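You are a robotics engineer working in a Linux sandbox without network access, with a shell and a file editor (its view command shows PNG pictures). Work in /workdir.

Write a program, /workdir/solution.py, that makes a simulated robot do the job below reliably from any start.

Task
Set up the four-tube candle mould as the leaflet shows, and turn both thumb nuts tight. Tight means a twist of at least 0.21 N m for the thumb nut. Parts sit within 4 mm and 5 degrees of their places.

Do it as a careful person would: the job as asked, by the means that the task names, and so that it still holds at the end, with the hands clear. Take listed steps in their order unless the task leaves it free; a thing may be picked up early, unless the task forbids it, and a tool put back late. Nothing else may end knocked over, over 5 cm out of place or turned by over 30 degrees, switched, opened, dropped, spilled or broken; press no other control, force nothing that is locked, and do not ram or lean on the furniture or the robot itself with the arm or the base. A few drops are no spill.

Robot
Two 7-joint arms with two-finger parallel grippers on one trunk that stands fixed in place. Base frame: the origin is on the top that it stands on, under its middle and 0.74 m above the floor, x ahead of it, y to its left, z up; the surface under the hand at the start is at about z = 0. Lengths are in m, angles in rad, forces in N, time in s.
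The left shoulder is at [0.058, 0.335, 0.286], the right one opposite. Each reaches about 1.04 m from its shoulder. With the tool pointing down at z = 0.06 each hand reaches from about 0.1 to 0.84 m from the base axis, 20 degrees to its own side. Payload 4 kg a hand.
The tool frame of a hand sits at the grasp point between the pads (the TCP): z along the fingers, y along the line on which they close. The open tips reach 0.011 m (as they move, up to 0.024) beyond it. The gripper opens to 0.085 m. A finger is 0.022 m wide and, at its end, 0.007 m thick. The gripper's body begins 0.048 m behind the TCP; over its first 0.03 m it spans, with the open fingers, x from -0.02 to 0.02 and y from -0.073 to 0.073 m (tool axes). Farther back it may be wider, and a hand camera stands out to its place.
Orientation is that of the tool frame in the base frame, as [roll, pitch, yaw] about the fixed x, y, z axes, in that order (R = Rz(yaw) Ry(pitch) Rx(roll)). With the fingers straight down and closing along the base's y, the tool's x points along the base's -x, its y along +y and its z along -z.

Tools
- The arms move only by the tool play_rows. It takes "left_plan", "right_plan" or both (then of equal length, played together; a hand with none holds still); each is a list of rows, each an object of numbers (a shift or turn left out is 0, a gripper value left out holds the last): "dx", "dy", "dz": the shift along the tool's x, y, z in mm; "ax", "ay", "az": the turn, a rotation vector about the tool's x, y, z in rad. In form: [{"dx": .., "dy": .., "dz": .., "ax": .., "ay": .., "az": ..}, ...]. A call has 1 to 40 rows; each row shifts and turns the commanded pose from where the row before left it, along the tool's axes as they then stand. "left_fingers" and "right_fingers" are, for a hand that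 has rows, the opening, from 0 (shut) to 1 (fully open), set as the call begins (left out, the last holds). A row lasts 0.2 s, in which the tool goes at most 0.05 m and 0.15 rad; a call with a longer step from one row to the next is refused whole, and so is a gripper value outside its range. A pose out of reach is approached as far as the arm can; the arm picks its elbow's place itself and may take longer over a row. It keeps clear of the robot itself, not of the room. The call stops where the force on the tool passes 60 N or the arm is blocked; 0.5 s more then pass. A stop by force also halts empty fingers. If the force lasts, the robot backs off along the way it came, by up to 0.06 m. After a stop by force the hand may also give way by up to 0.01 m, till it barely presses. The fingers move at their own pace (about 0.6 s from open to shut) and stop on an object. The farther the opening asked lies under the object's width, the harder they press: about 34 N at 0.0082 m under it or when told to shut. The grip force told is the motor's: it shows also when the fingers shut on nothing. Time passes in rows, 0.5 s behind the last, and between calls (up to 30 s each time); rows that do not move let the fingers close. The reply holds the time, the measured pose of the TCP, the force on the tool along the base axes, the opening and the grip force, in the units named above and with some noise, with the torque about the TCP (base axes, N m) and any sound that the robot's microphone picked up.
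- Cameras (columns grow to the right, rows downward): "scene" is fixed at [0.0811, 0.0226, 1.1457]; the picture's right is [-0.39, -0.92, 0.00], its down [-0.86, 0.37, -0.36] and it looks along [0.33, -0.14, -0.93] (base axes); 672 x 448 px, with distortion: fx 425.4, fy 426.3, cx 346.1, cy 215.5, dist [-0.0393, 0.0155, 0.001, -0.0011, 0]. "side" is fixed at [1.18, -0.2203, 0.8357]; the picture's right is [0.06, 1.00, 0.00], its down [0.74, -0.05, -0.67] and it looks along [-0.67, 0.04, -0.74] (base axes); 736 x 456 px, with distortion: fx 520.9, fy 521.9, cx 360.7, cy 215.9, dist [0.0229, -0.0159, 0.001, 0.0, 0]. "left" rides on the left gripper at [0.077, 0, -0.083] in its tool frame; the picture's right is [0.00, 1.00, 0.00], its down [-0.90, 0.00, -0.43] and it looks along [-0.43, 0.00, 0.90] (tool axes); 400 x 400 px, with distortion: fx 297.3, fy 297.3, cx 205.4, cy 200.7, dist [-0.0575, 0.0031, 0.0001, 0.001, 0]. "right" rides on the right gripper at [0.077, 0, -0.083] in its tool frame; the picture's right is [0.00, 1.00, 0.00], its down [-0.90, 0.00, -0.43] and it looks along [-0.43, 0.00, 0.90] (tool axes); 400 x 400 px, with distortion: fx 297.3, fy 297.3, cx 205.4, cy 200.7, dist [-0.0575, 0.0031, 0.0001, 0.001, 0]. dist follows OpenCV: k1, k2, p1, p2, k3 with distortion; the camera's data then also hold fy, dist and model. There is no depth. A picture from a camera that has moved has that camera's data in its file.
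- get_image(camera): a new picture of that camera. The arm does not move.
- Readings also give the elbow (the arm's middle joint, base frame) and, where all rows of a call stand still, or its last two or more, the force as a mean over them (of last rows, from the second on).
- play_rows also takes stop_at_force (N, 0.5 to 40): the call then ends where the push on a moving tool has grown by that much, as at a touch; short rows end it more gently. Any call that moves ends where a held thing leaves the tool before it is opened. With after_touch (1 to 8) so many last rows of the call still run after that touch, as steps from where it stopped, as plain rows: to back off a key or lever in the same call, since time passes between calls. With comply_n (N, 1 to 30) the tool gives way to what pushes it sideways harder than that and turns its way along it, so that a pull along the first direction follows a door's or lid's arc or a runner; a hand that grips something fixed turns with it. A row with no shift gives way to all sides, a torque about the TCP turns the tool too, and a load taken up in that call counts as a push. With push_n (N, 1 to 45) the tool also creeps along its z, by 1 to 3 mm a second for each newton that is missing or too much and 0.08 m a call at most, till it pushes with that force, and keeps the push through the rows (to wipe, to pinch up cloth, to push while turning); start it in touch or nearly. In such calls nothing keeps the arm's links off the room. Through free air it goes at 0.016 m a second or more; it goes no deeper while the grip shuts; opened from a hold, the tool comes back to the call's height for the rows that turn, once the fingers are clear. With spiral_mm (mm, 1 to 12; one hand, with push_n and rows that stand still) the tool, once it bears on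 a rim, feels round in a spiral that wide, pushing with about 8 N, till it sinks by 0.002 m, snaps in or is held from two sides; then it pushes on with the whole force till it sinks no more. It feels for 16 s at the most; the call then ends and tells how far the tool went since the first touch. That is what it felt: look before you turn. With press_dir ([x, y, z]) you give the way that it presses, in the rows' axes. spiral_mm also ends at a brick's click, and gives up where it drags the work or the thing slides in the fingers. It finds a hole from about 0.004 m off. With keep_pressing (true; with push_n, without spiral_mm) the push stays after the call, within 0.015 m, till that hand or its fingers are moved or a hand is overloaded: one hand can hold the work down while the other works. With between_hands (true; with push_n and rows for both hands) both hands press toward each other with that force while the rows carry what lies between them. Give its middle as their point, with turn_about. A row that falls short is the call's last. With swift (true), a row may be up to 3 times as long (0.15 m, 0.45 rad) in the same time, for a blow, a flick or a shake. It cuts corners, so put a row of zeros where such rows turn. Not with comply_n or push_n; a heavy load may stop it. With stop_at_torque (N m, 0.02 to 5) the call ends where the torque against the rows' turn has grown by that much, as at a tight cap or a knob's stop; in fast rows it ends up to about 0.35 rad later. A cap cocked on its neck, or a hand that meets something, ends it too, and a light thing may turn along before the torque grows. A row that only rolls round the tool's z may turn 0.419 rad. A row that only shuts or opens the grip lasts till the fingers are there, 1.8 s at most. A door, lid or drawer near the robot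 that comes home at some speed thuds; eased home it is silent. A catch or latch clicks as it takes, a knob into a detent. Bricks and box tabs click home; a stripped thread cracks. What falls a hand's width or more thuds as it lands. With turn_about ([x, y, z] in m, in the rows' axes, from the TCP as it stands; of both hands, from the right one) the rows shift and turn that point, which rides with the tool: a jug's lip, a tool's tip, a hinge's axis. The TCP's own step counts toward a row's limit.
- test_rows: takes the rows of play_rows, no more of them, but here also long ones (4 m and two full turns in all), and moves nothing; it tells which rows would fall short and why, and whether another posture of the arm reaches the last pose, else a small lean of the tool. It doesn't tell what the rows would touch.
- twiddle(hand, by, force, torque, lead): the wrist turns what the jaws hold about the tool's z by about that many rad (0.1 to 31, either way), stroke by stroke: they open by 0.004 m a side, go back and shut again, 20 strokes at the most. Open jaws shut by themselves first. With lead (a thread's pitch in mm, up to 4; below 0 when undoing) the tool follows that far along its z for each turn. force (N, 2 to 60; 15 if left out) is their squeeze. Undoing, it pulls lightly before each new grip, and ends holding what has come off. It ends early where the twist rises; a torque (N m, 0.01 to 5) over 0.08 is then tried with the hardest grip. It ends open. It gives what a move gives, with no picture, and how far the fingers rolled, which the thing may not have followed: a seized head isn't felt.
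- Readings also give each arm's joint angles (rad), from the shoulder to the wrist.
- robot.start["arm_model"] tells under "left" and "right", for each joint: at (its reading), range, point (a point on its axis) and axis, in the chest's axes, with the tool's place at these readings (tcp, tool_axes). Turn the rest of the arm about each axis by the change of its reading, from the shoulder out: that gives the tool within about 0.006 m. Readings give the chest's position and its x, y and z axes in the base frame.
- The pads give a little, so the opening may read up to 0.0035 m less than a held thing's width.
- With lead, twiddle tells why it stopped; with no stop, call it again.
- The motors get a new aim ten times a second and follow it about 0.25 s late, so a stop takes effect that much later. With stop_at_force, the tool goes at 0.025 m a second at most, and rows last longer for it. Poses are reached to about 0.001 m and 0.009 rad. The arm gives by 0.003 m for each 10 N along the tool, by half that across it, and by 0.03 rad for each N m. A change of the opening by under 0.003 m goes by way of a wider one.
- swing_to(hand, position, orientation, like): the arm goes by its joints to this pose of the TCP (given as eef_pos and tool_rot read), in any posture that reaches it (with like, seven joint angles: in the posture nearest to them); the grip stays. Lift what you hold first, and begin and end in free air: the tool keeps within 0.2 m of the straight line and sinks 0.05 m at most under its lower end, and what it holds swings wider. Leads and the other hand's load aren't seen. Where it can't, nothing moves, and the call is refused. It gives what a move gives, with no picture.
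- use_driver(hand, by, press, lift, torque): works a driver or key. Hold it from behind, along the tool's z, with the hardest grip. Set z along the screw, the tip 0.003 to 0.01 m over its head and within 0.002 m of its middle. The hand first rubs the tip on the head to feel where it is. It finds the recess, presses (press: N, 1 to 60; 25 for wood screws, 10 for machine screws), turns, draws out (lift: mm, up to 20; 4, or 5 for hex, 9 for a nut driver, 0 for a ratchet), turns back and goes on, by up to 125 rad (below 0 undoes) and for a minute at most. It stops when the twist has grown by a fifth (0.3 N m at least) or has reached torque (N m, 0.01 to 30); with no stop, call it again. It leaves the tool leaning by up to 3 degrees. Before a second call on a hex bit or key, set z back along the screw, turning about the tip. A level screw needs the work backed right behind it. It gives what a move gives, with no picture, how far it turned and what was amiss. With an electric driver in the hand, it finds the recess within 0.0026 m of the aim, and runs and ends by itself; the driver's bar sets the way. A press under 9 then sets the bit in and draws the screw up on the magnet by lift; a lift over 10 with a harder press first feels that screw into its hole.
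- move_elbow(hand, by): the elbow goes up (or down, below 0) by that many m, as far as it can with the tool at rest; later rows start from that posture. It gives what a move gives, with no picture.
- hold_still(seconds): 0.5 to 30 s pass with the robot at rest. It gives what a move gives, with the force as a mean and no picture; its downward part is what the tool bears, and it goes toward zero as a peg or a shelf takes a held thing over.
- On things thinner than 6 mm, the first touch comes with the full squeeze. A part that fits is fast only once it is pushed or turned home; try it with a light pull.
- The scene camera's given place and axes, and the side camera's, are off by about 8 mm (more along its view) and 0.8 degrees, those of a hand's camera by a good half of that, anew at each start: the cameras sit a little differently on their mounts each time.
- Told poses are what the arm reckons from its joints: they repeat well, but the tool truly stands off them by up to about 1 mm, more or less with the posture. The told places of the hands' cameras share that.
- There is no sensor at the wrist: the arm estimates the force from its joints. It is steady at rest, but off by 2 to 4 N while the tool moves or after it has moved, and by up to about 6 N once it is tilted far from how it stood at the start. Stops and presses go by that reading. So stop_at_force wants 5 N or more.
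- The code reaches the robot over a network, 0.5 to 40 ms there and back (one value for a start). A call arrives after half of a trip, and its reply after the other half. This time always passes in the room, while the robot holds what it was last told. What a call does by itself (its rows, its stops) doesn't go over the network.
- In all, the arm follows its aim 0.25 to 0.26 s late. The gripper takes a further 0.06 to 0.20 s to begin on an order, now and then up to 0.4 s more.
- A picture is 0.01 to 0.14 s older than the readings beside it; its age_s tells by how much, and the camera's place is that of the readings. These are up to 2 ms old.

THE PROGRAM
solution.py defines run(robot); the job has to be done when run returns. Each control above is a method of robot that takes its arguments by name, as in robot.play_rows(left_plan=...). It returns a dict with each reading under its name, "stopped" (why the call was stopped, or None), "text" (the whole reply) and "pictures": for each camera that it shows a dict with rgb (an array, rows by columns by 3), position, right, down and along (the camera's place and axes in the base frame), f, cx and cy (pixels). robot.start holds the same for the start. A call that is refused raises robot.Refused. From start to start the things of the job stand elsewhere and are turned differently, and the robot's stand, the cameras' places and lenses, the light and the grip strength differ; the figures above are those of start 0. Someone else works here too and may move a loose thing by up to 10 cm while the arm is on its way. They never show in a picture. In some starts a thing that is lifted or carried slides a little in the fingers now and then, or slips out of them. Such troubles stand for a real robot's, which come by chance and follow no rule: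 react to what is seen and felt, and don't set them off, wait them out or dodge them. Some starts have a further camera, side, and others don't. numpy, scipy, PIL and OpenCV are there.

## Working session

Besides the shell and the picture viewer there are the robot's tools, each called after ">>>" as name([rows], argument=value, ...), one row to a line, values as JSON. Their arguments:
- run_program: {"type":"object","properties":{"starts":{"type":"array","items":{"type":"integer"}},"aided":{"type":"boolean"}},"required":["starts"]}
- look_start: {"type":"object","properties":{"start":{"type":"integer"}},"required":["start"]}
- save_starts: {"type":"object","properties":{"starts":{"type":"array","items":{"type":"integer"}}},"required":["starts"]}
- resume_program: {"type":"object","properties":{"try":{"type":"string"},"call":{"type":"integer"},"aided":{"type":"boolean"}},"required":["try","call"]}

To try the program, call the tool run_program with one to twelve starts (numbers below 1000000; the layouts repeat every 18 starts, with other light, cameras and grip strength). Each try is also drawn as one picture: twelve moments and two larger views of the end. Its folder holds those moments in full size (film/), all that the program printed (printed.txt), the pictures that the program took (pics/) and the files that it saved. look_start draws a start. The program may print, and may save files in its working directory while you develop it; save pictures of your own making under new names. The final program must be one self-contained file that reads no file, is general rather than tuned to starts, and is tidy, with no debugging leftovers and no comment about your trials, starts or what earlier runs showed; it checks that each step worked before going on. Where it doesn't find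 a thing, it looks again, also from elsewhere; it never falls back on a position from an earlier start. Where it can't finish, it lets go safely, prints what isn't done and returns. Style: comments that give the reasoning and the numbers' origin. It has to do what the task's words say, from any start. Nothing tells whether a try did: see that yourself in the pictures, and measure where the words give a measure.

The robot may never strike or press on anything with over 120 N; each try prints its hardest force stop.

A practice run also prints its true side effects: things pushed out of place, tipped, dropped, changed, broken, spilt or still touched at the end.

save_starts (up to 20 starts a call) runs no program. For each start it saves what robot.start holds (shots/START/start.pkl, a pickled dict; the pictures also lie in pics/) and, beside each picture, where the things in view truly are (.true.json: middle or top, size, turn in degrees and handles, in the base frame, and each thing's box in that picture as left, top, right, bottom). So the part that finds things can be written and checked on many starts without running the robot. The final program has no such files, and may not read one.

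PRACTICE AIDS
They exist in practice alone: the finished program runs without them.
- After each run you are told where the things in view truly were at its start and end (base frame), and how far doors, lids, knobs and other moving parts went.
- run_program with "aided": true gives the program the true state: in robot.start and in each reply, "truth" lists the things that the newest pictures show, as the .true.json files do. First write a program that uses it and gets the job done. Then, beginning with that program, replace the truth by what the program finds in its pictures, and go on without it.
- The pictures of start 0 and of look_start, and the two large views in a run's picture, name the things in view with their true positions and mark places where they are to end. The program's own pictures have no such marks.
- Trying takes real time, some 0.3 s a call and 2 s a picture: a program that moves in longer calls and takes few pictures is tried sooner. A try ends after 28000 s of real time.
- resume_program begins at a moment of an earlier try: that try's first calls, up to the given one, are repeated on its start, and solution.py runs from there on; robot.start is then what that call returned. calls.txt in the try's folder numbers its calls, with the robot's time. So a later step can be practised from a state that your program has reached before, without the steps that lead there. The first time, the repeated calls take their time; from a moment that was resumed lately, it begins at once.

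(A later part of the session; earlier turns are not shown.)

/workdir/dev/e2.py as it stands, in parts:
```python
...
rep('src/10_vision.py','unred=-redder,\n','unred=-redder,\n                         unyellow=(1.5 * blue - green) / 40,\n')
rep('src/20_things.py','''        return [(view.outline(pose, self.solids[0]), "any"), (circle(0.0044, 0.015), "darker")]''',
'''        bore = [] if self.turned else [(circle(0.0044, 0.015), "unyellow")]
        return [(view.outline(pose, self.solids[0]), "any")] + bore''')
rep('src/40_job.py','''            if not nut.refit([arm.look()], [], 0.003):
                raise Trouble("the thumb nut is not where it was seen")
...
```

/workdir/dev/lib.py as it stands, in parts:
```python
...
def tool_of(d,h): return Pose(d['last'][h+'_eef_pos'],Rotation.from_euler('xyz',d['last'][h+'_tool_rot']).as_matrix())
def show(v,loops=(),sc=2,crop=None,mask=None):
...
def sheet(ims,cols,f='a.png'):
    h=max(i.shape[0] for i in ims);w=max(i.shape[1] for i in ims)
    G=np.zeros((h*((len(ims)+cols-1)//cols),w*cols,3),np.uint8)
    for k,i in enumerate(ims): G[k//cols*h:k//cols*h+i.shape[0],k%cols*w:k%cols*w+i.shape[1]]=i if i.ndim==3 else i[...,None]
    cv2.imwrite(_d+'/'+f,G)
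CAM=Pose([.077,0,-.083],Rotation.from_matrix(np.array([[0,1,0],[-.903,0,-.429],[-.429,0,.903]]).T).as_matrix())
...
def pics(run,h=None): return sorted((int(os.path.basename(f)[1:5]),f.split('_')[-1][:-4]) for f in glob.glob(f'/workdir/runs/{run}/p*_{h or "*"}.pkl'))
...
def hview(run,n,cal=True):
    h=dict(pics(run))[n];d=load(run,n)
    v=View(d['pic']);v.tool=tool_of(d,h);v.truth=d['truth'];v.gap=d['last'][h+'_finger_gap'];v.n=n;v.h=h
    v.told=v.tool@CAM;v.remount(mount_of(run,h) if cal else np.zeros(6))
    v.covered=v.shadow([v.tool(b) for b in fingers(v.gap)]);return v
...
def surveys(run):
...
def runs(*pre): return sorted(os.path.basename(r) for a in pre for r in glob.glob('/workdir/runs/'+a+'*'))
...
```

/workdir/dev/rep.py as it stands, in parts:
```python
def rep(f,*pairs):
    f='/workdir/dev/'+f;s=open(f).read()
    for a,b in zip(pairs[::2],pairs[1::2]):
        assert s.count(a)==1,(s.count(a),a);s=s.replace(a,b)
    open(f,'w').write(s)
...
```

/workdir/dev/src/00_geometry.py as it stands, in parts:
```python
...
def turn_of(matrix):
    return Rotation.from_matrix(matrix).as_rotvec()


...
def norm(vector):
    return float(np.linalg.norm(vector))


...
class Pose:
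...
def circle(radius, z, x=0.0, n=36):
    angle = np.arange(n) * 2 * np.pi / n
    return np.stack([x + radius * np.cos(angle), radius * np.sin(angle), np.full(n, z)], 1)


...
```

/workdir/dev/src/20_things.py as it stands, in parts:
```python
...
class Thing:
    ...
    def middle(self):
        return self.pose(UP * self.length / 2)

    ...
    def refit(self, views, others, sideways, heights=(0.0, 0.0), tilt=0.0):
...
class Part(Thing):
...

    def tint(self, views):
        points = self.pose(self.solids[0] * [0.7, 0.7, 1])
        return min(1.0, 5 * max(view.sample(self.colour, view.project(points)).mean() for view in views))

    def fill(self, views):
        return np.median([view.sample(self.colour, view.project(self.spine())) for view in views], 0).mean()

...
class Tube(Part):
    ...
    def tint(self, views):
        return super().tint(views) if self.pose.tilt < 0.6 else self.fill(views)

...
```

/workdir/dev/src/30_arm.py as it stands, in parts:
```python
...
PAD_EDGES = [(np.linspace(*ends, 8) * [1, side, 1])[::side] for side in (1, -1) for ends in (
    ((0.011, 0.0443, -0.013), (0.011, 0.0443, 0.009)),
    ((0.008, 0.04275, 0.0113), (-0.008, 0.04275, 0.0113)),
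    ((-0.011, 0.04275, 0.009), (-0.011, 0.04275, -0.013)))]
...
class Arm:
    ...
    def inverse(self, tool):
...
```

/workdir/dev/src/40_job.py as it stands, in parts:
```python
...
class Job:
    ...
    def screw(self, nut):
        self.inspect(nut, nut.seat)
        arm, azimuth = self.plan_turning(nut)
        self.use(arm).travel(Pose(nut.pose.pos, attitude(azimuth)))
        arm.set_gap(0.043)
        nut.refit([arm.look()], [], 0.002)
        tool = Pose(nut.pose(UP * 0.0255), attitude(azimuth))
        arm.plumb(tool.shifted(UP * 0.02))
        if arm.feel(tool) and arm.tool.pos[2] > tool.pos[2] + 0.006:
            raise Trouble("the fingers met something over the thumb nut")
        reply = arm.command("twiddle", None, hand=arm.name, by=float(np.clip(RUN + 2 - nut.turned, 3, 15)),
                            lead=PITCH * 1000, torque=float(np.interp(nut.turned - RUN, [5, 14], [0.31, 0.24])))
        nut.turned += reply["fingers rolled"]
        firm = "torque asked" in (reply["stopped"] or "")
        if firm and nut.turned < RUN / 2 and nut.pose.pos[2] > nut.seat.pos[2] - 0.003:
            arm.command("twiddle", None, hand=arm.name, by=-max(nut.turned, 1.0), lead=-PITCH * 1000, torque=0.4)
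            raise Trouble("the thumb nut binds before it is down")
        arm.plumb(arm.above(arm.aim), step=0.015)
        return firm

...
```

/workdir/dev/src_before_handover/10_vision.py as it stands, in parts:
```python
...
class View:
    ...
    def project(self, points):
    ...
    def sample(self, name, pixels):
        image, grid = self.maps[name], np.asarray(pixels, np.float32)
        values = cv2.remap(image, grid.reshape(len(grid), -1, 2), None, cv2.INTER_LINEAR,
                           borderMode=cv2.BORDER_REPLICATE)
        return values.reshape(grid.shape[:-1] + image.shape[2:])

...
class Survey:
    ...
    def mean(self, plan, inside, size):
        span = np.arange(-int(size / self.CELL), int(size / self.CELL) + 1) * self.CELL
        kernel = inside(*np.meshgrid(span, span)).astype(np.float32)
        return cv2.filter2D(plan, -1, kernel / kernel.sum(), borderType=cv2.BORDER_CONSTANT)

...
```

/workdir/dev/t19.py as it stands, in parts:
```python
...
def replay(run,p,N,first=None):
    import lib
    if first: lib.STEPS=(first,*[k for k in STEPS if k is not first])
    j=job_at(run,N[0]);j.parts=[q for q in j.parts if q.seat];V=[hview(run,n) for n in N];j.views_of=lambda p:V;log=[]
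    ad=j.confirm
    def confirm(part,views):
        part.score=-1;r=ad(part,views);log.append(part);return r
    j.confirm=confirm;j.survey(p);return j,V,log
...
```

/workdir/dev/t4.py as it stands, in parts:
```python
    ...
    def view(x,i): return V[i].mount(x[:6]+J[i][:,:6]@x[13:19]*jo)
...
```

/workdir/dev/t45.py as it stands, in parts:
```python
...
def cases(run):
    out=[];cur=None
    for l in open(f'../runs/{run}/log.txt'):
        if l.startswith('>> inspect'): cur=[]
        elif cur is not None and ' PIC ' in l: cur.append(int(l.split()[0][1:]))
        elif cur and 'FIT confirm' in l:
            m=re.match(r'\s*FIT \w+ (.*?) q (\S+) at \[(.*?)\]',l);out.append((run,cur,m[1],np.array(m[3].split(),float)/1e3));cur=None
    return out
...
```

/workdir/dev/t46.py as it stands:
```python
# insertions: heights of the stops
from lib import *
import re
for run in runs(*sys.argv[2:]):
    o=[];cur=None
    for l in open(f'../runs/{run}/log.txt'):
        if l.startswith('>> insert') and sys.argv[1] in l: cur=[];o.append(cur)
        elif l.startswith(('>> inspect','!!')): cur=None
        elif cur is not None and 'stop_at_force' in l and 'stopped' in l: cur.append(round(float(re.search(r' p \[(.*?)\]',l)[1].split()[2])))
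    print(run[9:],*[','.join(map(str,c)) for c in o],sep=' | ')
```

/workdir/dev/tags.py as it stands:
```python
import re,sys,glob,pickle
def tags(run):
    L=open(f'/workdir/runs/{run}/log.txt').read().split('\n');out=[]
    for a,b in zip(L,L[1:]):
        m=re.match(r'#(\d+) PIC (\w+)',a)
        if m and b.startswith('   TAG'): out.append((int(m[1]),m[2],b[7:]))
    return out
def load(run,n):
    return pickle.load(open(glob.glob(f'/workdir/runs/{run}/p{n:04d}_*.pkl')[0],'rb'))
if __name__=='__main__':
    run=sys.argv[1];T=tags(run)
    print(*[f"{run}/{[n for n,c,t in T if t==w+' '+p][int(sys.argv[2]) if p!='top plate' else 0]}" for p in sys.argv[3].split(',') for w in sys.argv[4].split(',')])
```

```bash
cd /workdir/dev; cat devlog2.py devlog.py; cat lib.py; cat rep.py; cat sg; cat t45.py t30.py t47.py t48.py; ls /workdir /workdir/tries 2>/dev/null | head -50
```

```text
# ---- development wrappers (never part of the final file) ----
_NAMES={'tube':'mould tube'}
_TRUTH=[None]
def _near(thing):
    T=[t for t in (_TR[-1][2].get('truth') or []) if t['name']==_NAMES.get(thing.name,thing.name)] if _TR else []
    if not T: return ''
    m=thing.middle() if thing.name!='mould base' else thing.pose(UP*.082)
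    t=min(T,key=lambda t:norm(np.array(t['centre'])-m))
    s='err %s ttilt %.1f'%(np.round((m-t['centre'])*1e3,1),t['tilt'])
    if thing.name=='thumb nut': s+=' z %.0f yaw %.0f'%(t['centre'][2]*1e3,t['yaw'])
    if not thing.round: s+=' dyaw %.2f'%np.degrees(wrap(thing.pose.yaw-np.radians(t['yaw']),np.pi))
    return s
_refit=Thing.refit
def _refit2(self,views,*a,**k):
    import sys as _s
    p=self.pose;r=_refit(self,views,*a,**k)
    if r or _s._getframe(1).f_code.co_name!='confirm' or _s._getframe(2).f_code.co_name=='inspect': LOG('   FIT',_s._getframe(1).f_code.co_name,self.name,'q %.2f'%self.score,'at',np.round(self.pose.pos*1e3,1),'d',np.round((self.pose.pos-p.pos)*1e3,1),'tilt %.1f'%np.degrees(self.pose.tilt),_near(self))
    return r
Thing.refit=_refit2
def _wrap(cls,name,after=None):
    f=getattr(cls,name)
    def g(self,*a,**k):
        LOG('>>',name,*[getattr(x,'name','') if not isinstance(x,np.ndarray) else np.round(x,3) for x in a]);t=_tm.process_time()
        try: r=f(self,*a,**k)
        except Trouble as e: LOG('!! TROUBLE',name,e);raise
        if after: LOG('<<',name,'cpu %.1f'%(_tm.process_time()-t),after(self,r,*a))
        return r
    setattr(cls,name,g)
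def _state(job):
    return dict(mounts=[a.mount for a in job.arms],base=(job.base.pose.pos,job.base.pose.rot),arm=job.arms.index(job.arm),free=np.packbits(job.space.free),
        parts=[(type(p).__name__,p.pose.pos,p.pose.rot,p.seats.index(p.seat) if p.seat else None) for p in job.parts],pegs=[p.pose.pos for p in job.pegs])
def _save(job):
    _pk.dump(_state(job),open('s%04d.pkl'%job.robot._n,'wb'));return ''
_wrap(Job,'calibrate',lambda s,r,a:(np.round(a.mount*1e3,1),_near(s.base),_save(s)))
_wrap(Job,'survey',lambda s,r,*a:_save(s)+''.join('\n      %s %s tilt %.0f q %.2f %s'%(p.name,np.round(p.pose.pos*1e3),np.degrees(p.pose.tilt),getattr(p,'score',0),_near(p)) for p in s.parts if not p.seat))
_wrap(Job,'plan',lambda s,r,*a:r and (r[0].name,'pick tilt %.2f yaw %.2f h %.3f'%(np.pi-(r[1]@r[2]).tilt,(r[1]@r[2]).yaw,r[2].pos[2])))
_wrap(Job,'install',lambda s,r,*a:_save(s))
_wrap(Job,'hints',lambda s,r,*a:np.round(r,2).tolist())
for _n in('fetch','insert','set_down','hand_over','examine','recover','inspect','tighten','screw','let_go'): _wrap(Job,_n)

import pickle as _pk, time as _tm
np.set_printoptions(precision=4,suppress=True,linewidth=220)
_TR=[]
_LOG=open('log.txt','w')
def LOG(*a):
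    print(*a,file=_LOG,flush=True)
class _Spy:
    def __init__(s,r):
        s._r=r;s.start=dict(r.start);s.start.setdefault('arm_model',_MODEL);s.Refused=r.Refused;s._n=0;s._last=r.start
    def __getattr__(s,name):
        def call(**kw):
            s._n+=1
            try: r=getattr(s._r,name)(**kw)
            except s.Refused as e:
                LOG(f'#{s._n}',name,'REFUSED',e);raise
            _TR.append((s._n,name,{k:v for k,v in r.items() if k not in('pictures',)}))
            if name=='twiddle':
                LOG('KEYS',{k:v for k,v in r.items() if not k.startswith(('left','right','chest','text','truth','pictures'))})
                if 'fingers rolled' not in r:
                    import re as _re;r['fingers rolled']=float(_re.search(r'fingers rolled: (\S+)',r['text'])[1])
            if name=='get_image':
                c=kw['camera']
                _pk.dump(dict(pic={k:v for k,v in r['pictures'][c].items()},last={k:v for k,v in s._last.items() if k not in('pictures','text')},truth=r.get('truth')),open(f'p{s._n:04d}_{c}.pkl','wb'))
                LOG(f'#{s._n} PIC {c}')
            elif name=='test_rows': LOG(f'#{s._n} test',r['text'])
            else:
                s._last=r
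                h=kw.get('hand') or ('left' if 'left_plan' in kw else 'right')
                o={k:(round(v,3) if isinstance(v,float) else v) for k,v in kw.items() if k not in('hand','left_plan','right_plan','position','orientation','like','press_dir','turn_about')}
                if h+'_plan' in kw: o['n']=len(kw[h+'_plan'])
                ex=[l for l in r['text'].split('\n') if not l.startswith(('left_','right_','chest','clock','left joints','right joints','stops so','force stops so'))]
                LOG(f"#{s._n} [{r['clock']:.0f}] {name[:5]} {h[0]}",o,'p',np.round(np.array(r[h+'_eef_pos'])*1e3,1),'r',np.array(r[h+'_tool_rot']),'F',np.array(r[h+'_ft_force']),'M',np.array(r[h+'_moment']),'g',round(r[h+'_finger_gap']*1e3,1),r[h+'_grasp_force'],*(['q',np.round(r[h+'_joint angles'],2)] if name in('swing_to','twiddle') else []),*ex)
            return r
        return call
_run=run
def run(robot):
    try: _run(_Spy(robot))
    finally: _pk.dump(_TR,open('calls.pkl','wb'))
_MODEL={'left': {'at': [-0.12392, 0.33528, -0.75573, 1.55456, 0.2337, 1.34495, 2.48325], 'range': [[-3.05433, 3.05433], [-2.19911, 2.19911], [-3.05433, 3.05433], [0.03491, 2.53073], [-3.05433, 3.05433], [-2.04204, 2.04204], [-3.05433, 3.05433]], 'point': [[0.06, 0.33, -0.1283], [0.0593, 0.3353, 0.0], [0.1272, 0.3502, 0.1987], [0.1924, 0.3537, 0.3988], [0.3497, 0.2245, 0.3535], [0.4314, 0.1614, 0.3298], [0.4313, 0.1613, 0.1624]], 'axis': [[0.0, 0.0, -1.0], [-0.1236, 0.9923, 0.0], [0.3265, 0.0407, 0.9443], [0.5528, 0.8022, -0.2256], [0.7719, -0.5949, -0.2241], [0.6104, 0.7921, 0.0], [-0.0002, 0.0001, -1.0]], 'slides': [False, False, False, False, False, False, False], 'tcp': [0.4313, 0.1613, 0.0203], 'tool_axes': [[-1.0, -0.0017, 0.0002], [-0.0017, 1.0, 0.0001], [-0.0002, 0.0001, -1.0]]}, 'right': {'at':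 [-0.5798, 0.39567, 0.35901, 1.26484, -0.13544, 1.50465, -2.21866], 'range': [[-3.05433, 3.05433], [-2.19911, 2.19911], [-3.05433, 3.05433], [0.03491, 2.53073], [-3.05433, 3.05433], [-2.04204, 2.04204], [-3.05433, 3.05433]], 'point': [[0.06, -0.33, -0.1283], [0.0571, -0.3345, 0.0], [0.1214, -0.3843, 0.1942], [0.1942, -0.4248, 0.3874], [0.3249, -0.5867, 0.3728], [0.3888, -0.6708, 0.3658], [0.3889, -0.6708, 0.1983]], 'axis': [[0.0, 0.0, 1.0], [0.5479, 0.8366, 0.0], [-0.3225, 0.2112, -0.9227], [0.7842, 0.6056, -0.1354], [-0.6027, 0.7952, 0.0662], [0.7969, 0.6041, -0.0007], [0.0007, 0.0003, 1.0]], 'slides': [False, False, False, False, False, False, False], 'tcp': [0.3888, -0.6708, 0.0563], 'tool_axes': [[-1.0, -0.0008, 0.0007], [-0.0008, 1.0, -0.0003], [-0.0007, -0.0003, -1.0]]}}
import glob as _g,pickle,json,sys,os
_d=os.path.dirname(os.path.abspath(__file__))
for _f in sorted(_g.glob(_d+'/src/*.py')): exec(compile(open(_f).read(),_f,'exec'))
from tags import tags,load
import glob
np.set_printoptions(precision=2,suppress=True,linewidth=200)
def tool_of(d,h): return Pose(d['last'][h+'_eef_pos'],Rotation.from_euler('xyz',d['last'][h+'_tool_rot']).as_matrix())
def show(v,loops=(),sc=2,crop=None,mask=None):
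    im=np.clip(v.rgb-6,0,255).astype(np.uint8)[...,::-1].copy();o=np.zeros(2)
    if mask is not None: im[cv2.morphologyEx(mask,cv2.MORPH_GRADIENT,np.ones((2,2),np.uint8))>0]=(255,0,255)
    if crop is not None:
        c,r=crop;o=np.round(c)-r;im=cv2.getRectSubPix(im,(2*r+1,2*r+1),tuple(map(float,np.round(c))))
    im=cv2.resize(im,None,fx=sc,fy=sc,interpolation=cv2.INTER_CUBIC)
    for P,col in zip(loops,[(0,255,255),(255,0,0),(0,0,255),(0,255,0)]*20):
        for u in v.project(P)-o:
            if abs(u).max()<3000: cv2.circle(im,tuple(np.round((u+.5)*sc-.5).astype(int).tolist()),1,col,-1)
    return im
def sheet(ims,cols,f='a.png'):
    h=max(i.shape[0] for i in ims);w=max(i.shape[1] for i in ims)
    G=np.zeros((h*((len(ims)+cols-1)//cols),w*cols,3),np.uint8)
    for k,i in enumerate(ims): G[k//cols*h:k//cols*h+i.shape[0],k%cols*w:k%cols*w+i.shape[1]]=i if i.ndim==3 else i[...,None]
    cv2.imwrite(_d+'/'+f,G)
CAM=Pose([.077,0,-.083],Rotation.from_matrix(np.array([[0,1,0],[-.903,0,-.429],[-.429,0,.903]]).T).as_matrix())
class FakeRobot:
    Refused=ValueError
    def __init__(s): s.start=pickle.load(open('/workdir/shots/0/start.pkl','rb'))
def pics(run,h=None): return sorted((int(os.path.basename(f)[1:5]),f.split('_')[-1][:-4]) for f in glob.glob(f'/workdir/runs/{run}/p*_{h or "*"}.pkl'))
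def state(run,n):
    F=sorted(glob.glob(f'/workdir/runs/{run}/s????.pkl'));F=[f for k,f in enumerate(F) if int(f[-8:-4])<=n or k<2]
    return pickle.load(open(F[-1],'rb')) if F else None
def hview(run,n,cal=True):
    h=dict(pics(run))[n];d=load(run,n)
    v=View(d['pic']);v.tool=tool_of(d,h);v.truth=d['truth'];v.gap=d['last'][h+'_finger_gap'];v.n=n;v.h=h
    v.told=v.tool@CAM;v.remount(mount_of(run,h) if cal else np.zeros(6))
    v.covered=v.shadow([v.tool(b) for b in fingers(v.gap)]);return v
_MC={}
def mount_of(run,h):
    if int(run[:3])>=16: return state(run,0)['mounts'][h=='right']
    if (run,h) not in _MC:
        V=[hview(run,n,False) for n,_ in pics(run,h)[:5]]
        b=Base(slabs(V[0],'green',.017,.28,.08)[0].at_height(0));m=np.zeros(6);S=b.bodies()[1:]
        p=fit(V,b.edges,b.pose,[0.01, 0.01, 0.0005, 0, 0, 0.05] + [0.005] * 3 + [0.01] * 3,(18, 14, 10, 7, 5, 3, 2, 1.5),S,mount=m)
        _MC[run,h]=m;_MC[run,h,'q']=(support(V,b.edges,p,S),np.median([np.median(abs(v.match(v.tool,e,'darker',4,None)(v.tool))) for v in V for e in PAD_EDGES]))
    return _MC[run,h]
def tpose(t): return Pose(at(t['centre'],t['foot_top_z'][0]),about_z(np.radians(t['yaw'])))
def job_at(run,n):
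    j=Job(FakeRobot());s=state(run,n)
    for a,m in zip(j.arms,s['mounts']): a.mount=m
    j.base=Base(Pose(*s['base']));j.arm=j.arms[s['arm']];j.space.free=np.unpackbits(s['free'])[:j.space.free.size].reshape(j.space.SHAPE)>0
    for k,p,r,i in s['parts']:
        q=globals()[k](Pose(p,r));q.seat=None if i is None else q.seats[i];j.parts.append(q)
    j.pegs=[Peg(Pose(p)) for p in s['pegs']];return j
KIND={'wick pin':Pin,'mould tube':Tube,'spacer sleeve':Spacer,'top plate':Plate,'thumb nut':Nut,'mould base':Base}
def surveys(run):
    import re
    out=[];cur=None
    for l in open(f'/workdir/runs/{run}/log.txt'):
        if l.startswith('>> survey'): cur=(np.array(re.findall(r'-?\d+\.\d*',l)[:3],float),[])
        elif l.startswith('<< survey'):
            if len(cur[1])>=2+(int(run[:3])>16): out.append(cur)
            cur=None
        elif cur and 'PIC' in l: cur[1].append(int(l.split()[0][1:]))
    return out
def truths(v): return [KIND[t['name']](tpose(t)) for t in v.truth if t['name'] in KIND and t['tilt']<5]
def overlay(v,things,sc=2,crop=None,st=2):
    L=[np.vstack([t.pose(e[0])[::st] for e in t.edges(v,t.pose)]) for t in things]
    return show(v,[np.vstack(L)] if L else [],sc,crop)
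def fits(run,who):
    "yield (picture number, caller, thing name, q, pos, line) of the logged fits"
    import re
    n=0
    for l in open(f'/workdir/runs/{run}/log.txt'):
        if ' PIC ' in l: n=int(l.split()[0][1:])
        m=re.match(r'\s*FIT (\w+) (.*?) q (\S+) at \[(.*?)\] d \[(.*?)\]',l)
        if m and m[1] in who: yield n,m[1],m[2],float(m[3]),np.array(m[4].split(),float)/1e3,np.array(m[5].split(),float)/1e3,' '.join(l.split())
def runs(*pre): return sorted(os.path.basename(r) for a in pre for r in glob.glob('/workdir/runs/'+a+'*'))
def parts_of(v,t,solids=[]):
    h=v.shadow(solids);return [(n,*np.round(v.agreement(t.pose(e),n,np.zeros((1,3)),h)[:,0],1).tolist()) for e,n in t.edges(v,t.pose)]
def blocks(run,name):
    "picture numbers taken directly under '>> name'"
    out=[];cur=None
    for l in open(f'/workdir/runs/{run}/log.txt'):
        if l.startswith('>> '+name): cur=[];out.append(cur)
        elif l.startswith(('>>','!!')): cur=None
        elif cur is not None and ' PIC ' in l: cur.append(int(l.split()[0][1:]))
    return out
def rep(f,*pairs):
    f='/workdir/dev/'+f;s=open(f).read()
    for a,b in zip(pairs[::2],pairs[1::2]):
        assert s.count(a)==1,(s.count(a),a);s=s.replace(a,b)
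    open(f,'w').write(s)
def repdef(f,name,new,after=''):
    import re
    f='/workdir/dev/'+f;s=open(f).read();o=s.index(after)
    m=re.compile(r'^( *)def '+name+r'\(',re.M).search(s,o);n=len(m[1])
    e=re.compile(r'\n\n+(?= {0,%d}\S)|\n\Z'%n).search(s,m.end())
    open(f,'w').write(s[:m.start()]+new.strip('\n')+s[e.start():])
#!/bin/bash
# sg RUN from to : compact log between call numbers
awk -v a=$2 -v b=$3 '/^#/{n=substr($1,2)+0} n>=a&&n<=b' /workdir/runs/$1/log.txt | grep -v -e PIC -e "FIT confirm" -e "^      .*tilt 0 q" | sed -e "s/  */ /g; s/ M \[[^]]*\]//; s/ F \[[^]]*\]//; s/stopped in row [0-9]* ([a-z]* hand)/STOP/; s/: the force on the tool changed.*//; s/; the commanded.*//; s/play_ //; s/[a-z]*_fingers/f/; s/stop_at_force/sf/; s/'//g; s/\[ /[/g; s/ \]/]/g; s/ r \[[^]]*\]//; s/ q \[.*\]//" | cut -c1-${4:-130}
# replay all inspections
from lib import *
from multiprocessing import Pool
import re
def cases(run):
    out=[];cur=None
    for l in open(f'../runs/{run}/log.txt'):
        if l.startswith('>> inspect'): cur=[]
        elif cur is not None and ' PIC ' in l: cur.append(int(l.split()[0][1:]))
        elif cur and 'FIT confirm' in l:
            m=re.match(r'\s*FIT \w+ (.*?) q (\S+) at \[(.*?)\]',l);out.append((run,cur,m[1],np.array(m[3].split(),float)/1e3));cur=None
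    return out
def one(a):
    run,N,name,p=a;K=next(k for k in STEPS if k.name==name);j=job_at(run,N[0]);V=[hview(run,n) for n in N];j.views_of=lambda p:V
    seat=min(K.seats,key=lambda s:apart(j.base.pose(s.pos),p));j.parts=[q for q in j.parts if q.seat and q.seat is not seat];q=K(Pose(p))
    try: j.inspect(q,seat);ok=1
    except Trouble: ok=0
    t=min((t for t in V[0].truth if KIND.get(t['name']) is K),key=lambda t:apart(t['centre'],p));r=40 if K is not Plate else 150
    return name,f'{run[9:]}/{N[0]}',ok,q.score,(q.middle()-t['centre'])*1e3,np.hstack([overlay(v,[q],200/(2*r+1),(v.project(q.pose(UP*q.length*.8*(K is not Pin))),r),3)[:199,:199] for v in V]),q.tint(V)
if __name__=='__main__':
    R=Pool(2).map(one,[c for r in runs(*sys.argv[2:]) for c in cases(r) if sys.argv[1] in c[2]])
    for k in STEPS:
        G=[r for r in R if r[0]==k.name]
        if G: print(k.name,len(G),'q',np.percentile([r[3] for r in G],[0,5,20,50]),'tint',np.percentile([r[6] for r in G],[0,5,20]),'z',np.percentile([r[4][2] for r in G],[0,50,100]),'bad',[(r[1],round(float(r[3]),2)) for r in G if not r[2]])
    sheet([r[5] for r in sorted(R,key=lambda r:r[2:4])[:6]],2)
# false things and misses over all surveys
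from lib import *
from t19 import replay
from multiprocessing import Pool
def one(a):
    run,p,N=a;j,V,log=replay(run,p,N,globals().get(os.environ.get('K','')));T=[t for t in {(t['name'],*t['centre']):t for v in V for t in v.truth or []}.values() if t['name'] in KIND and t['name']!='mould base'];out=[];tag=f'{run[1:3]}/{run[9:]}/{N[0]}'
    for q in j.parts:
        if q in log and not any(KIND[t['name']] is type(q) and norm(q.middle()-t['centre'])<.015 for t in T):
            out.append(('FALSE '+q.name,'%s %s t%.0f q%.2f c%.2f d%.1f'%(tag,np.round(q.middle()*1e3).astype(int).tolist(),np.degrees(q.pose.tilt),q.score,q.tint(V),j.space.doubt(q.middle()+circle(.03,0,n=8)))))
    for t in T:
        if apart(t['centre'],p)<.18 and j.ground.covers(np.array(t['centre'])) and not any(KIND[t['name']] is type(q) and norm(q.middle()-t['centre'])<.015 for q in j.parts) and (t['tilt']>3 or not j.on_base(np.array(t['centre']))):
            out.append(('MISS '+t['name'],'%s t%d q%.2f'%(tag,t['tilt'],max([q.score for q in log if KIND[t['name']] is type(q) and norm(q.middle()-t['centre'])<.03],default=-1))))
    return out
if __name__=='__main__':
    A=[]
    for run in runs(*sys.argv[1:]):
        seen={}
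        for p,N in surveys(run):
            k=tuple(np.round(p[:2]*50));seen[k]=seen.get(k,0)+1
            if seen[k]<3: A.append((run,p,N))
    G={}
    for o in Pool(2).map(one,A):
        for k,s in o: G.setdefault(k,[]).append(s)
    print(len(A),'surveys')
    for k,g in sorted(G.items()): print(k,len(g),'; '.join(g[::1+len(g)//7]))
from lib import *
import re
for s in sys.argv[1:]:
    run=runs(s)[0]
    for h in ('left','right'):
        V=[hview(run,n) for n,_ in pics(run,h)[:5]];t=next(t for t in V[0].truth if t['name']=='mould base');o=[]
        for v in V:
            b=Base(tpose(t));b.refit([v],[],.004);o.append('%4.1f %4.1f'%tuple((b.pose.pos-t['centre'])[:2]*1e3))
        print(run[9:],h[0],np.round(mount_of(run,h)*1e3,1),' | '.join(o),'pads',np.round([np.median(np.concatenate([v.match(v.tool,e,'darker',4,None)(v.tool) for v in V])) for e in PAD_EDGES],1))
# base error by kind of look
from lib import *
import re
for run in runs(*sys.argv[1:]):
    G={};h=z=None;n=0
    for l in open(f'../runs/{run}/log.txt'):
        m=re.match(r'#\d+ \[\d+\] \w+ (\w) .*? p \[(.*?)\]',l)
        if m: h,z=m[1],float(m[2].split()[2])
        if l.startswith('>> '): ctx=l.split()[1]
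        if 'install top plate' in l: break
        m=re.search(r'FIT track_base.*err \[(.*?)\]',l)
        if m: G.setdefault((h,'far' if ctx!='insert' else 'near' if z<200 else 'mid'),[]).append(np.array(m[1].split(),float)[:2])
    print(run[9:],*['%s %s %s±%.1f'%(*k,np.round(np.mean(g,0),1),np.std(g,0).max()) for k,g in sorted(G.items()) if k[0]=='r'])
/workdir:
dev
pics
runs
shots
solution.py
start0
```

```bash
cd /workdir/dev; export OMP_NUM_THREADS=1; cat t19.py | head -30; time python3 t45.py tube 022; ls ../runs | tail -15
```

```text
# replay the surveys of runs
from lib import *
def replay(run,p,N,first=None):
    import lib
    if first: lib.STEPS=(first,*[k for k in STEPS if k is not first])
    j=job_at(run,N[0]);j.parts=[q for q in j.parts if q.seat];V=[hview(run,n) for n in N];j.views_of=lambda p:V;log=[]
    ad=j.confirm
    def confirm(part,views):
        part.score=-1;r=ad(part,views);log.append(part);return r
    j.confirm=confirm;j.survey(p);return j,V,log
if __name__=='__main__':
  G={}
  for run in sorted(os.path.basename(r) for a in sys.argv[1:] for r in glob.glob('../runs/'+a+'*')):
    last=None
    for p,N in surveys(run):
        j,V,log=replay(run,p,N);T=[t for t in {(t['name'],*t['centre']):t for v in V for t in v.truth or []}.values() if t['name'] in KIND and t['name']!='mould base'];hit=set()
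        for q in log+[q for q in j.parts if q not in log]:
            c=[(norm(q.middle()-t['centre']),k) for k,t in enumerate(T) if KIND[t['name']] is type(q)];d,k=min(c,default=(1,0))
            dt=abs(np.degrees(q.pose.tilt)-T[k]['tilt']) if c else 99;dt=min(dt,abs(180-np.degrees(q.pose.tilt)-T[k]['tilt'])) if c else 99
            ok=d<.009 and dt<10
            if q in j.parts:
                if ok:
                    hit.add(k)
                    if q in log: G.setdefault((q.name,q.pose.tilt>.1),[]).append([q.score,*(q.middle()-T[k]['centre'])*1e3,dt,q.tint(V)])
                else: print(run,N,'FALSE',q.name,q.middle()*1e3,'tint %.2f low %.3f tilt %.0f q %.2f d %.0f doubt %.2f'%(q.tint(V),q.lowest(),np.degrees(q.pose.tilt),getattr(q,'score',-1),d*1e3,j.space.doubt(q.middle()+circle(.03,0,n=8))))
            elif not ok and q.score>.38 and not any(apart(o.pose.pos,q.pose.pos)<.012 and o.score>q.score for o in j.parts if hasattr(o,'score')): G.setdefault(('near miss '+q.name,q.pose.tilt>.1),[]).append([q.score,0,0,0,0,q.tint(V)])
        for k,t in enumerate(T):
            if k not in hit and apart(t['centre'],p)<.2 and all(v.shows(v.project(t['centre'])) for v in V):
                print(run,N,'MISSED',t['name'],t['centre'],t['tilt'],[(q.name[:5],round(float(q.score),2),round(np.degrees(q.pose.tilt))) for q in log if min(apart(q.middle(),t['centre']),apart(q.pose.pos,t['centre']))<.03])
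  for k,g in sorted(G.items()): g=np.array(g);print(k[0],'lying' if k[1] else '',len(g),'q',np.percentile(g[:,0],[0,10,50,100]),g[:,1:].mean(0),g[:,1:].std(0),'tint',np.percentile(g[:,-1],[0,10,50,100]))
tube 47 q [0.42 0.45 0.6  0.76] tint [0.55 0.59 0.74] z [-1.04  0.16  1.25] bad [('308/244', 0.43), ('308/279', 0.44), ('308/626', 0.42)]
021_start205
021_start208
021_start209
022_start300
022_start301
022_start302
022_start303
022_start304
022_start305
022_start306
022_start307
022_start308
022_start309
022_start310
022_start311
real	0m7.189s
user	0m12.107s
sys	0m0.686s
```

View /workdir/dev/a.png

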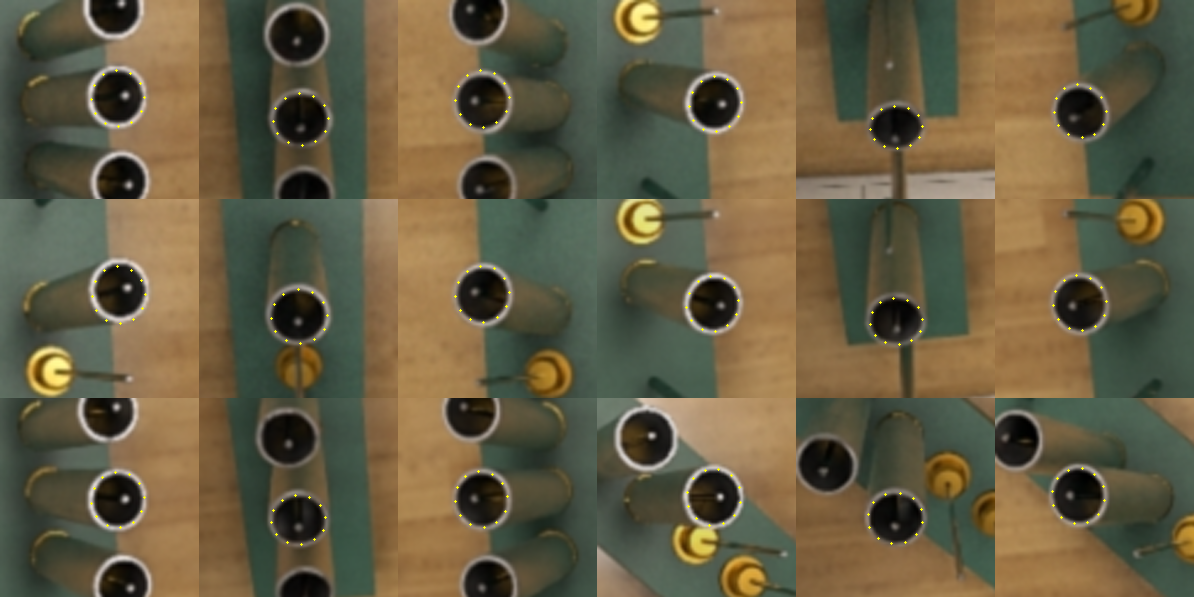

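```bash
cd /workdir/dev; export OMP_NUM_THREADS=1; cat > t49.py <<'E'
# colour measures of upright tube candidates (true and false)
from lib import *
from t19 import replay
from multiprocessing import Pool
import t45
def meas(q,V):
    f=lambda n,r:[v.sample(n,v.project(q.pose(circle(r,.12)))).mean() for v in V]
    return [np.median(f('grey',.0128)),max(f('grey',.0128)),np.median(f('black',.008)),max(f('black',.008)),Part.tint(q,V)]
def one(a):
    run,p,N=a;Tube.tint=lambda s,v:1. if s.pose.tilt<.6 else s.fill(v)
    j,V,log=replay(run,p,N,Tube);T=[t for v in V for t in v.truth or [] if t['name']=='mould tube']
    return [(any(norm(q.middle()-t['centre'])<.015 for t in T),f'{run[1:3]}/{run[9:]}/{N[0]}',q.score,*meas(q,V)) for q in j.parts if q in log and type(q) is Tube and q.pose.tilt<.6]
def two(a):
    run,N,name,p=a;V=[hview(run,n) for n in N];q=Tube(Pose(p));q.refit(V,[],.003);return (True,'seat',q.score,*meas(q,V))
if __name__=='__main__':
    A=[]
    for run in runs(*sys.argv[1:]):
        seen={}
        for p,N in surveys(run):
            k=tuple(np.round(p[:2]*50));seen[k]=seen.get(k,0)+1
            if seen[k]<3: A.append((run,p,N))
    P=Pool(2);R=sum(P.map(one,A),[]);S=P.map(two,[c for r in runs(*sys.argv[1:]) for c in t45.cases(r) if c[2]=='tube'])
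    for n,G in (('true',[r for r in R if r[0]]),('seat',S)): print(n,len(G));print(np.percentile([r[2:] for r in G],[0,2,10,50],axis=0))
    for r in R:
        if not r[0]: print(r[1],np.array(r[2:]))
E
time python3 t49.py 020 021 022
```

```text
true 240
[[0.51 0.37 0.67 0.79 0.94 0.14]
 [0.57 0.62 0.82 0.91 0.99 0.54]
 [0.68 0.81 0.91 0.95 1.   0.74]
 [0.89 0.94 0.97 1.   1.   1.  ]]
seat 68
[[0.58 0.73 0.83 0.96 1.   0.55]
 [0.66 0.76 0.89 0.98 1.   0.56]
 [0.81 0.79 0.93 0.99 1.   0.64]
 [0.9  0.93 0.97 1.   1.   0.92]]
21/203/307 [0.62 0.04 0.07 0.   0.79 1.  ]
real	5m0.366s
user	9m21.596s
sys	0m4.173s
```

```bash
cd /workdir/dev; export OMP_NUM_THREADS=1; python3 - <<'E'
from rep import *
rep('src/20_things.py','''    def tint(self, views):
        points = self.pose(self.solids[0] * [0.7, 0.7, 1])
        return min(1.0, 5 * max(view.sample(self.colour, view.project(points)).mean() for view in views))
''','''    def skin(self):
        return self.pose(self.solids[0] * [0.7, 0.7, 1])

    def tint(self, views):
        return min(1.0, 5 * max(view.sample(self.colour, view.project(self.skin())).mean() for view in views))
''','''    def tint(self, views):
        return super().tint(views) if''','''    def skin(self):
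        return self.pose(circle(0.0128, 0.12))

    def tint(self, views):
        return super().tint(views) if''')
rep('src/40_job.py','[5, 14], [0.31, 0.24]','[3, 9], [0.31, 0.24]')
E
python3 t45.py tube 022; python3 t47.py 022_start300 022_start303 022_start305 022_start308 022_start309; python3 t48.py 022; python3 t46.py plate 022; python3 t46.py nut 022
```

```text
tube 47 q [0.54 0.68 0.83 0.9 ] tint [1. 1. 1.] z [-1.04  0.16  1.25] bad []
300 l [-2.   2.5 -0.8  2.1 14.5  4.5] -0.9 -1.6 |  1.4  0.3 | -1.7 -0.5 | -2.1  0.2 | -0.6 -1.0 pads [-2.4  2.9  2.4  2.6 -2.5 -2.5]
300 r [ 0.1 -1.1  2.9 -0.3  4.6 -5.9]  0.7  1.2 | -1.1  1.4 |  0.1  0.2 | -0.1 -0.9 |  0.6  0.6 pads [-0.9  0.4  0.6 -0.7  0.1  0.3]
303 l [ 3.1 -2.4 -1.6 -2.9  0.6 -4.2]  1.0  0.1 |  0.5  1.1 |  1.2 -0.1 | -0.0 -1.1 |  0.8  0.1 pads [-0.3 -0.4  0.  -2.   1.1  1.7]
303 r [-0.2  0.7  7.2  2.8 -0.9  0.3]  0.9  0.4 | -0.2  0.1 |  1.5 -0.1 |  2.2 -1.6 |  1.1  0.1 pads [-0.4 -0.3  0.2 -1.5  0.4  1.5]
305 l [ 2.3  2.   6.5  3.6  3.7 -8.5]  1.9 -0.3 |  1.5 -0.7 |  0.9  0.1 |  0.7  0.7 |  1.8 -0.2 pads [-0.7  1.3  0.9  2.  -1.  -1.7]
305 r [-4.7 -1.6 -4.4 -2.9 10.2 -2.8]  0.2  1.0 | -0.2  1.3 | -0.0  0.7 |  0.1  0.5 |  0.4  0.9 pads [-1.1  0.8  0.9  0.6 -0.7 -0.8]
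308 l [  1.7   0.3  -2.9 -14.4  13.6  -0.7]  0.2 -0.4 | -0.5 -0.8 |  0.5 -0.6 |  0.9 -1.1 |  0.2 -0.4 pads [ 1.3 -0.7 -1.4 -0.9  1.3  1. ]
308 r [ -6.   -0.7   3.4 -11.5  -6.9   2.8]  2.2 -1.1 |  0.4 -1.6 |  2.5 -0.7 |  2.5 -0.9 |  2.5 -0.6 pads [-0.4  0.6  0.2  0.4 -0.5 -0.4]
309 l [ 0.4 -2.2 -3.2  1.8  3.7  8.1]  1.1 -1.2 |  1.8 -0.7 |  0.1 -0.7 | -0.3 -0.1 |  0.4 -1.9 pads [-1.6  2.   1.7  1.9 -1.2 -1.6]
309 r [ 0.9 -0.7 -1.3 -6.  -3.2  0.4]  1.5 -0.3 |  0.6  0.8 |  0.8 -0.3 |  0.4 -1.6 |  1.2 -0.6 pads [-1.1  0.8  1.   0.2 -0.4 -0.4]
300 r far [-0.8  0.1]±0.2 r mid [-0.9  0.2]±0.4 r near [-0.6  0.2]±0.2
301 r far [-0.1 -0.4]±0.2 r mid [ 0.1 -0.2]±0.3 r near [-0.  -0.1]±0.2
302 r far [-0.9  0.6]±0.1 r mid [-0.9  0.5]±0.2 r near [-0.6  0.4]±0.2
303 r far [ 0.3 -0.8]±0.3 r mid [ 0.5 -0.8]±0.4 r near [ 0.8 -1.1]±0.2
304 r far [-0.3 -1. ]±0.2 r mid [-0.2 -1.1]±0.4 r near [-0.1 -1.1]±0.2
305 r far [-0.1  0.7]±0.2 r mid [-0.1  0.7]±0.3 r near [-0.1  0.8]±0.1
306 r far [ 2.1 -0.6]±0.1 r mid [ 1.9 -0.4]±0.4 r near [ 1.7 -0. ]±0.3
307 r far [-0.  -0.7]±0.1 r mid [ 0.1 -0.7]±0.2 r near [ 0.2 -0.7]±0.2
308 r far [ 2.  -1.2]±0.5 r mid [ 1.6 -1.2]±0.4 r near [ 0.8 -0.9]±0.4
309 r far [ 0.3 -0.6]±0.3 r mid [ 0.4 -0.4]±0.2 r near [ 0.3 -0.5]±0.1
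310 r far [0.9 0.4]±0.3 r mid [0.3 0.2]±0.5 r near [0.6 0.2]±0.3
311 r far [-0.5 -0.1]±0.2 r mid [-0.3 -0.1]±0.2 r near [-0.4 -0. ]±0.2
300 | 153
301 | 152
302 | 153
303 | 155,152 | 153
304 | 152
305 | 152
306 | 156,153
307 | 152
308 | 178,178,178,178,178,178,178,178,178,178,178,178,178,177,177,177,177,177 | 178,178,178,178,155,156,156,156,156,156,155,155,155,155,155,155,155,155 | 166,158,158,158,158,158,158,158,158,158,157,158,158,157,158,158,158,158 | 168,154 | 180,181,180,180,153
309
310 | 155,155,155,158,151
311 | 152
300 | 175 | 178
301 | 176 | 190,177
302 | 176 | 176
303 | 174 | 177
304 | 191,192,178 | 176
305 | 175 | 190,175
306 | 191,190,191,176 | 176
307 |  | 176 | 176
308 | 191,191,191,191,176 | 191,176
309
310 | 174 | 177
311 | 177 |  | 188,187,187,175
```

```bash
cd /workdir/dev; export OMP_NUM_THREADS=1; cat > t50.py <<'E'
from lib import *
for s in sys.argv[1:]:
    run=runs(s)[0]
    for h in ('left','right'):
        o=[]
        for n,_ in pics(run,h)[:3]:
            d=load(run,n);L=CAM.inverse()@tool_of(d,h).inverse()@View(d['pic']).told;o.append(np.round(np.append(L.pos,turn_of(L.rot))*1e3,1))
        print(run,h,*o, d['pic']['f'],d['pic']['cx'],d['pic']['cy'])
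for s in (0,1,2,3,120,121):
    st=pickle.load(open(f'/workdir/shots/{s}/start.pkl','rb'))
    for h in ('left','right'):
        L=CAM.inverse()@tool_of({'last':st},h).inverse()@View(st['pictures'][h]).told;print(s,h,np.round(np.append(L.pos,turn_of(L.rot))*1e3,1))
E
python3 t50.py 022_start300 022_start308 022_start309; ls ../runs/022_start300 | grep -v pkl; ls ../runs/022_start300/pics | head -5; grep -a "<< calibrate" ../runs/022_start30[089]/log.txt
```

```text
022_start300 left [ 0.7  0.   0.2 -0.1 -1.5 -0.1] [ 0.2  0.7  0.2 -1.9  1.   0.4] [ 0.8 -0.7  1.  -2.  -1.  -0.5] 297.3 205.4 200.7
022_start300 right [ 0.   0.4  0.2 -1.   1.3  1.5] [ 0.2  0.   0.6 -2.6  1.   1.2] [ 0.1  0.1  0.7  0.4 -1.   0.8] 297.3 205.4 200.7
022_start308 left [-0.1  0.8  0.2 -0.2  0.5 -0.1] [-0.9 -0.1  0.5 -1.9 -0.3 -1. ] [-0.   0.7  0.7 -1.4  1.3 -0.1] 297.3 205.4 200.7
022_start308 right [-0.1  0.3  0.5 -0.8  0.5  0.8] [ 0.  -0.1  0.2 -1.5 -1.2 -0.8] [-0.4  0.1  0.3 -2.3  0.6 -1. ] 297.3 205.4 200.7
022_start309 left [ 0.6 -0.2  0.3 -1.4 -0.5  1.6] [ 0.4  0.7  0.4 -0.6  0.3  1.6] [ 0.7 -0.4  0.3 -0.8 -1.2  0.6] 297.3 205.4 200.7
022_start309 right [ 0.1  0.4  0.5 -1.   0.   0.9] [-0.2  0.2  0.4 -1.3  1.2  1.2] [ 0.1  0.3  0.4 -1.   0.4  1.3] 297.3 205.4 200.7
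0 left [ 0.   0.7  0.8 -1.5  0.7  1. ]
0 right [ 0.1 -0.4  0.4 -1.2  0.8  0.4]
1 left [ 0.7 -0.3 -0.  -0.5 -0.6 -0.2]
1 right [ 0.3 -0.1  0.1  1.   0.1  1.6]
2 left [-0.5  0.4  0.5  0.7 -1.3  0.2]
2 right [-0.3 -0.1  0.3 -0.4 -0.5  0.4]
3 left [ 0.6 -0.8  0.1 -2.1 -1.1 -0.2]
3 right [ 0.1  0.2  0.2 -0.9  1.2  0.2]
120 left [ 0.9  0.3  0.1 -2.  -0.8  1.2]
120 right [0.2 0.4 0.1 0.2 1.3 2. ]
121 left [ 0.6 -0.4 -0.  -0.4  1.  -0.9]
121 right [ 0.  -0.1  0.1 -0.5  2.2 -1.9]
calls.txt
film
film.png
log.txt
pics
printed.txt
solution.py
000_left.json
000_left.png
000_right.json
000_right.png
000_scene.json
../runs/022_start300/log.txt:<< calibrate cpu 0.8 (array([-2. ,  2.5, -0.8,  2.1, 14.5,  4.5]), 'err [-0.6  0.5  0. ] ttilt 0.0 dyaw 0.21', '')
../runs/022_start300/log.txt:<< calibrate cpu 0.9 (array([ 0.1, -1.1,  2.9, -0.3,  4.6, -5.9]), 'err [-0.8  0.   0. ] ttilt 0.0 dyaw 0.35', '')
../runs/022_start308/log.txt:<< calibrate cpu 0.8 (array([  1.7,   0.3,  -2.9, -14.4,  13.6,  -0.7]), 'err [ 0.2 -1.1  0. ] ttilt 0.0 dyaw -0.53', '')
../runs/022_start308/log.txt:<< calibrate cpu 0.9 (array([ -6. ,  -0.7,   3.4, -11.5,  -6.9,   2.8]), 'err [ 1.9 -1.1  0. ] ttilt 0.0 dyaw -0.38', '')
../runs/022_start309/log.txt:<< calibrate cpu 0.9 (array([ 0.4, -2.2, -3.2,  1.8,  3.7,  8.1]), 'err [ 0.7 -0.3  0. ] ttilt 0.0 dyaw 0.38', '')
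../runs/022_start309/log.txt:<< calibrate cpu 0.8 (array([ 0.9, -0.7, -1.3, -6. , -3.2,  0.4]), 'err [ 0.2 -0.5  0. ] ttilt 0.0 dyaw 0.50', '')
```

```bash
cd /workdir/dev; export OMP_NUM_THREADS=1; cat > t51.py <<'E'
from lib import *
ims=[]
for s in sys.argv[1:]:
    s,h=s.split('/');run=runs(s)[0];v=hview(run,pics(run,h)[0][0])
    for side in (1,-1):
        ims.append(show(v,[np.vstack([v.tool(e) for e in PAD_EDGES])],4,(v.project(v.tool([0,side*.043,0])),45)))
sheet(ims,4)
E
python3 t51.py 022_start300/left 022_start300/right 022_start309/left 022_start303/right
```

```text
(no output)
```

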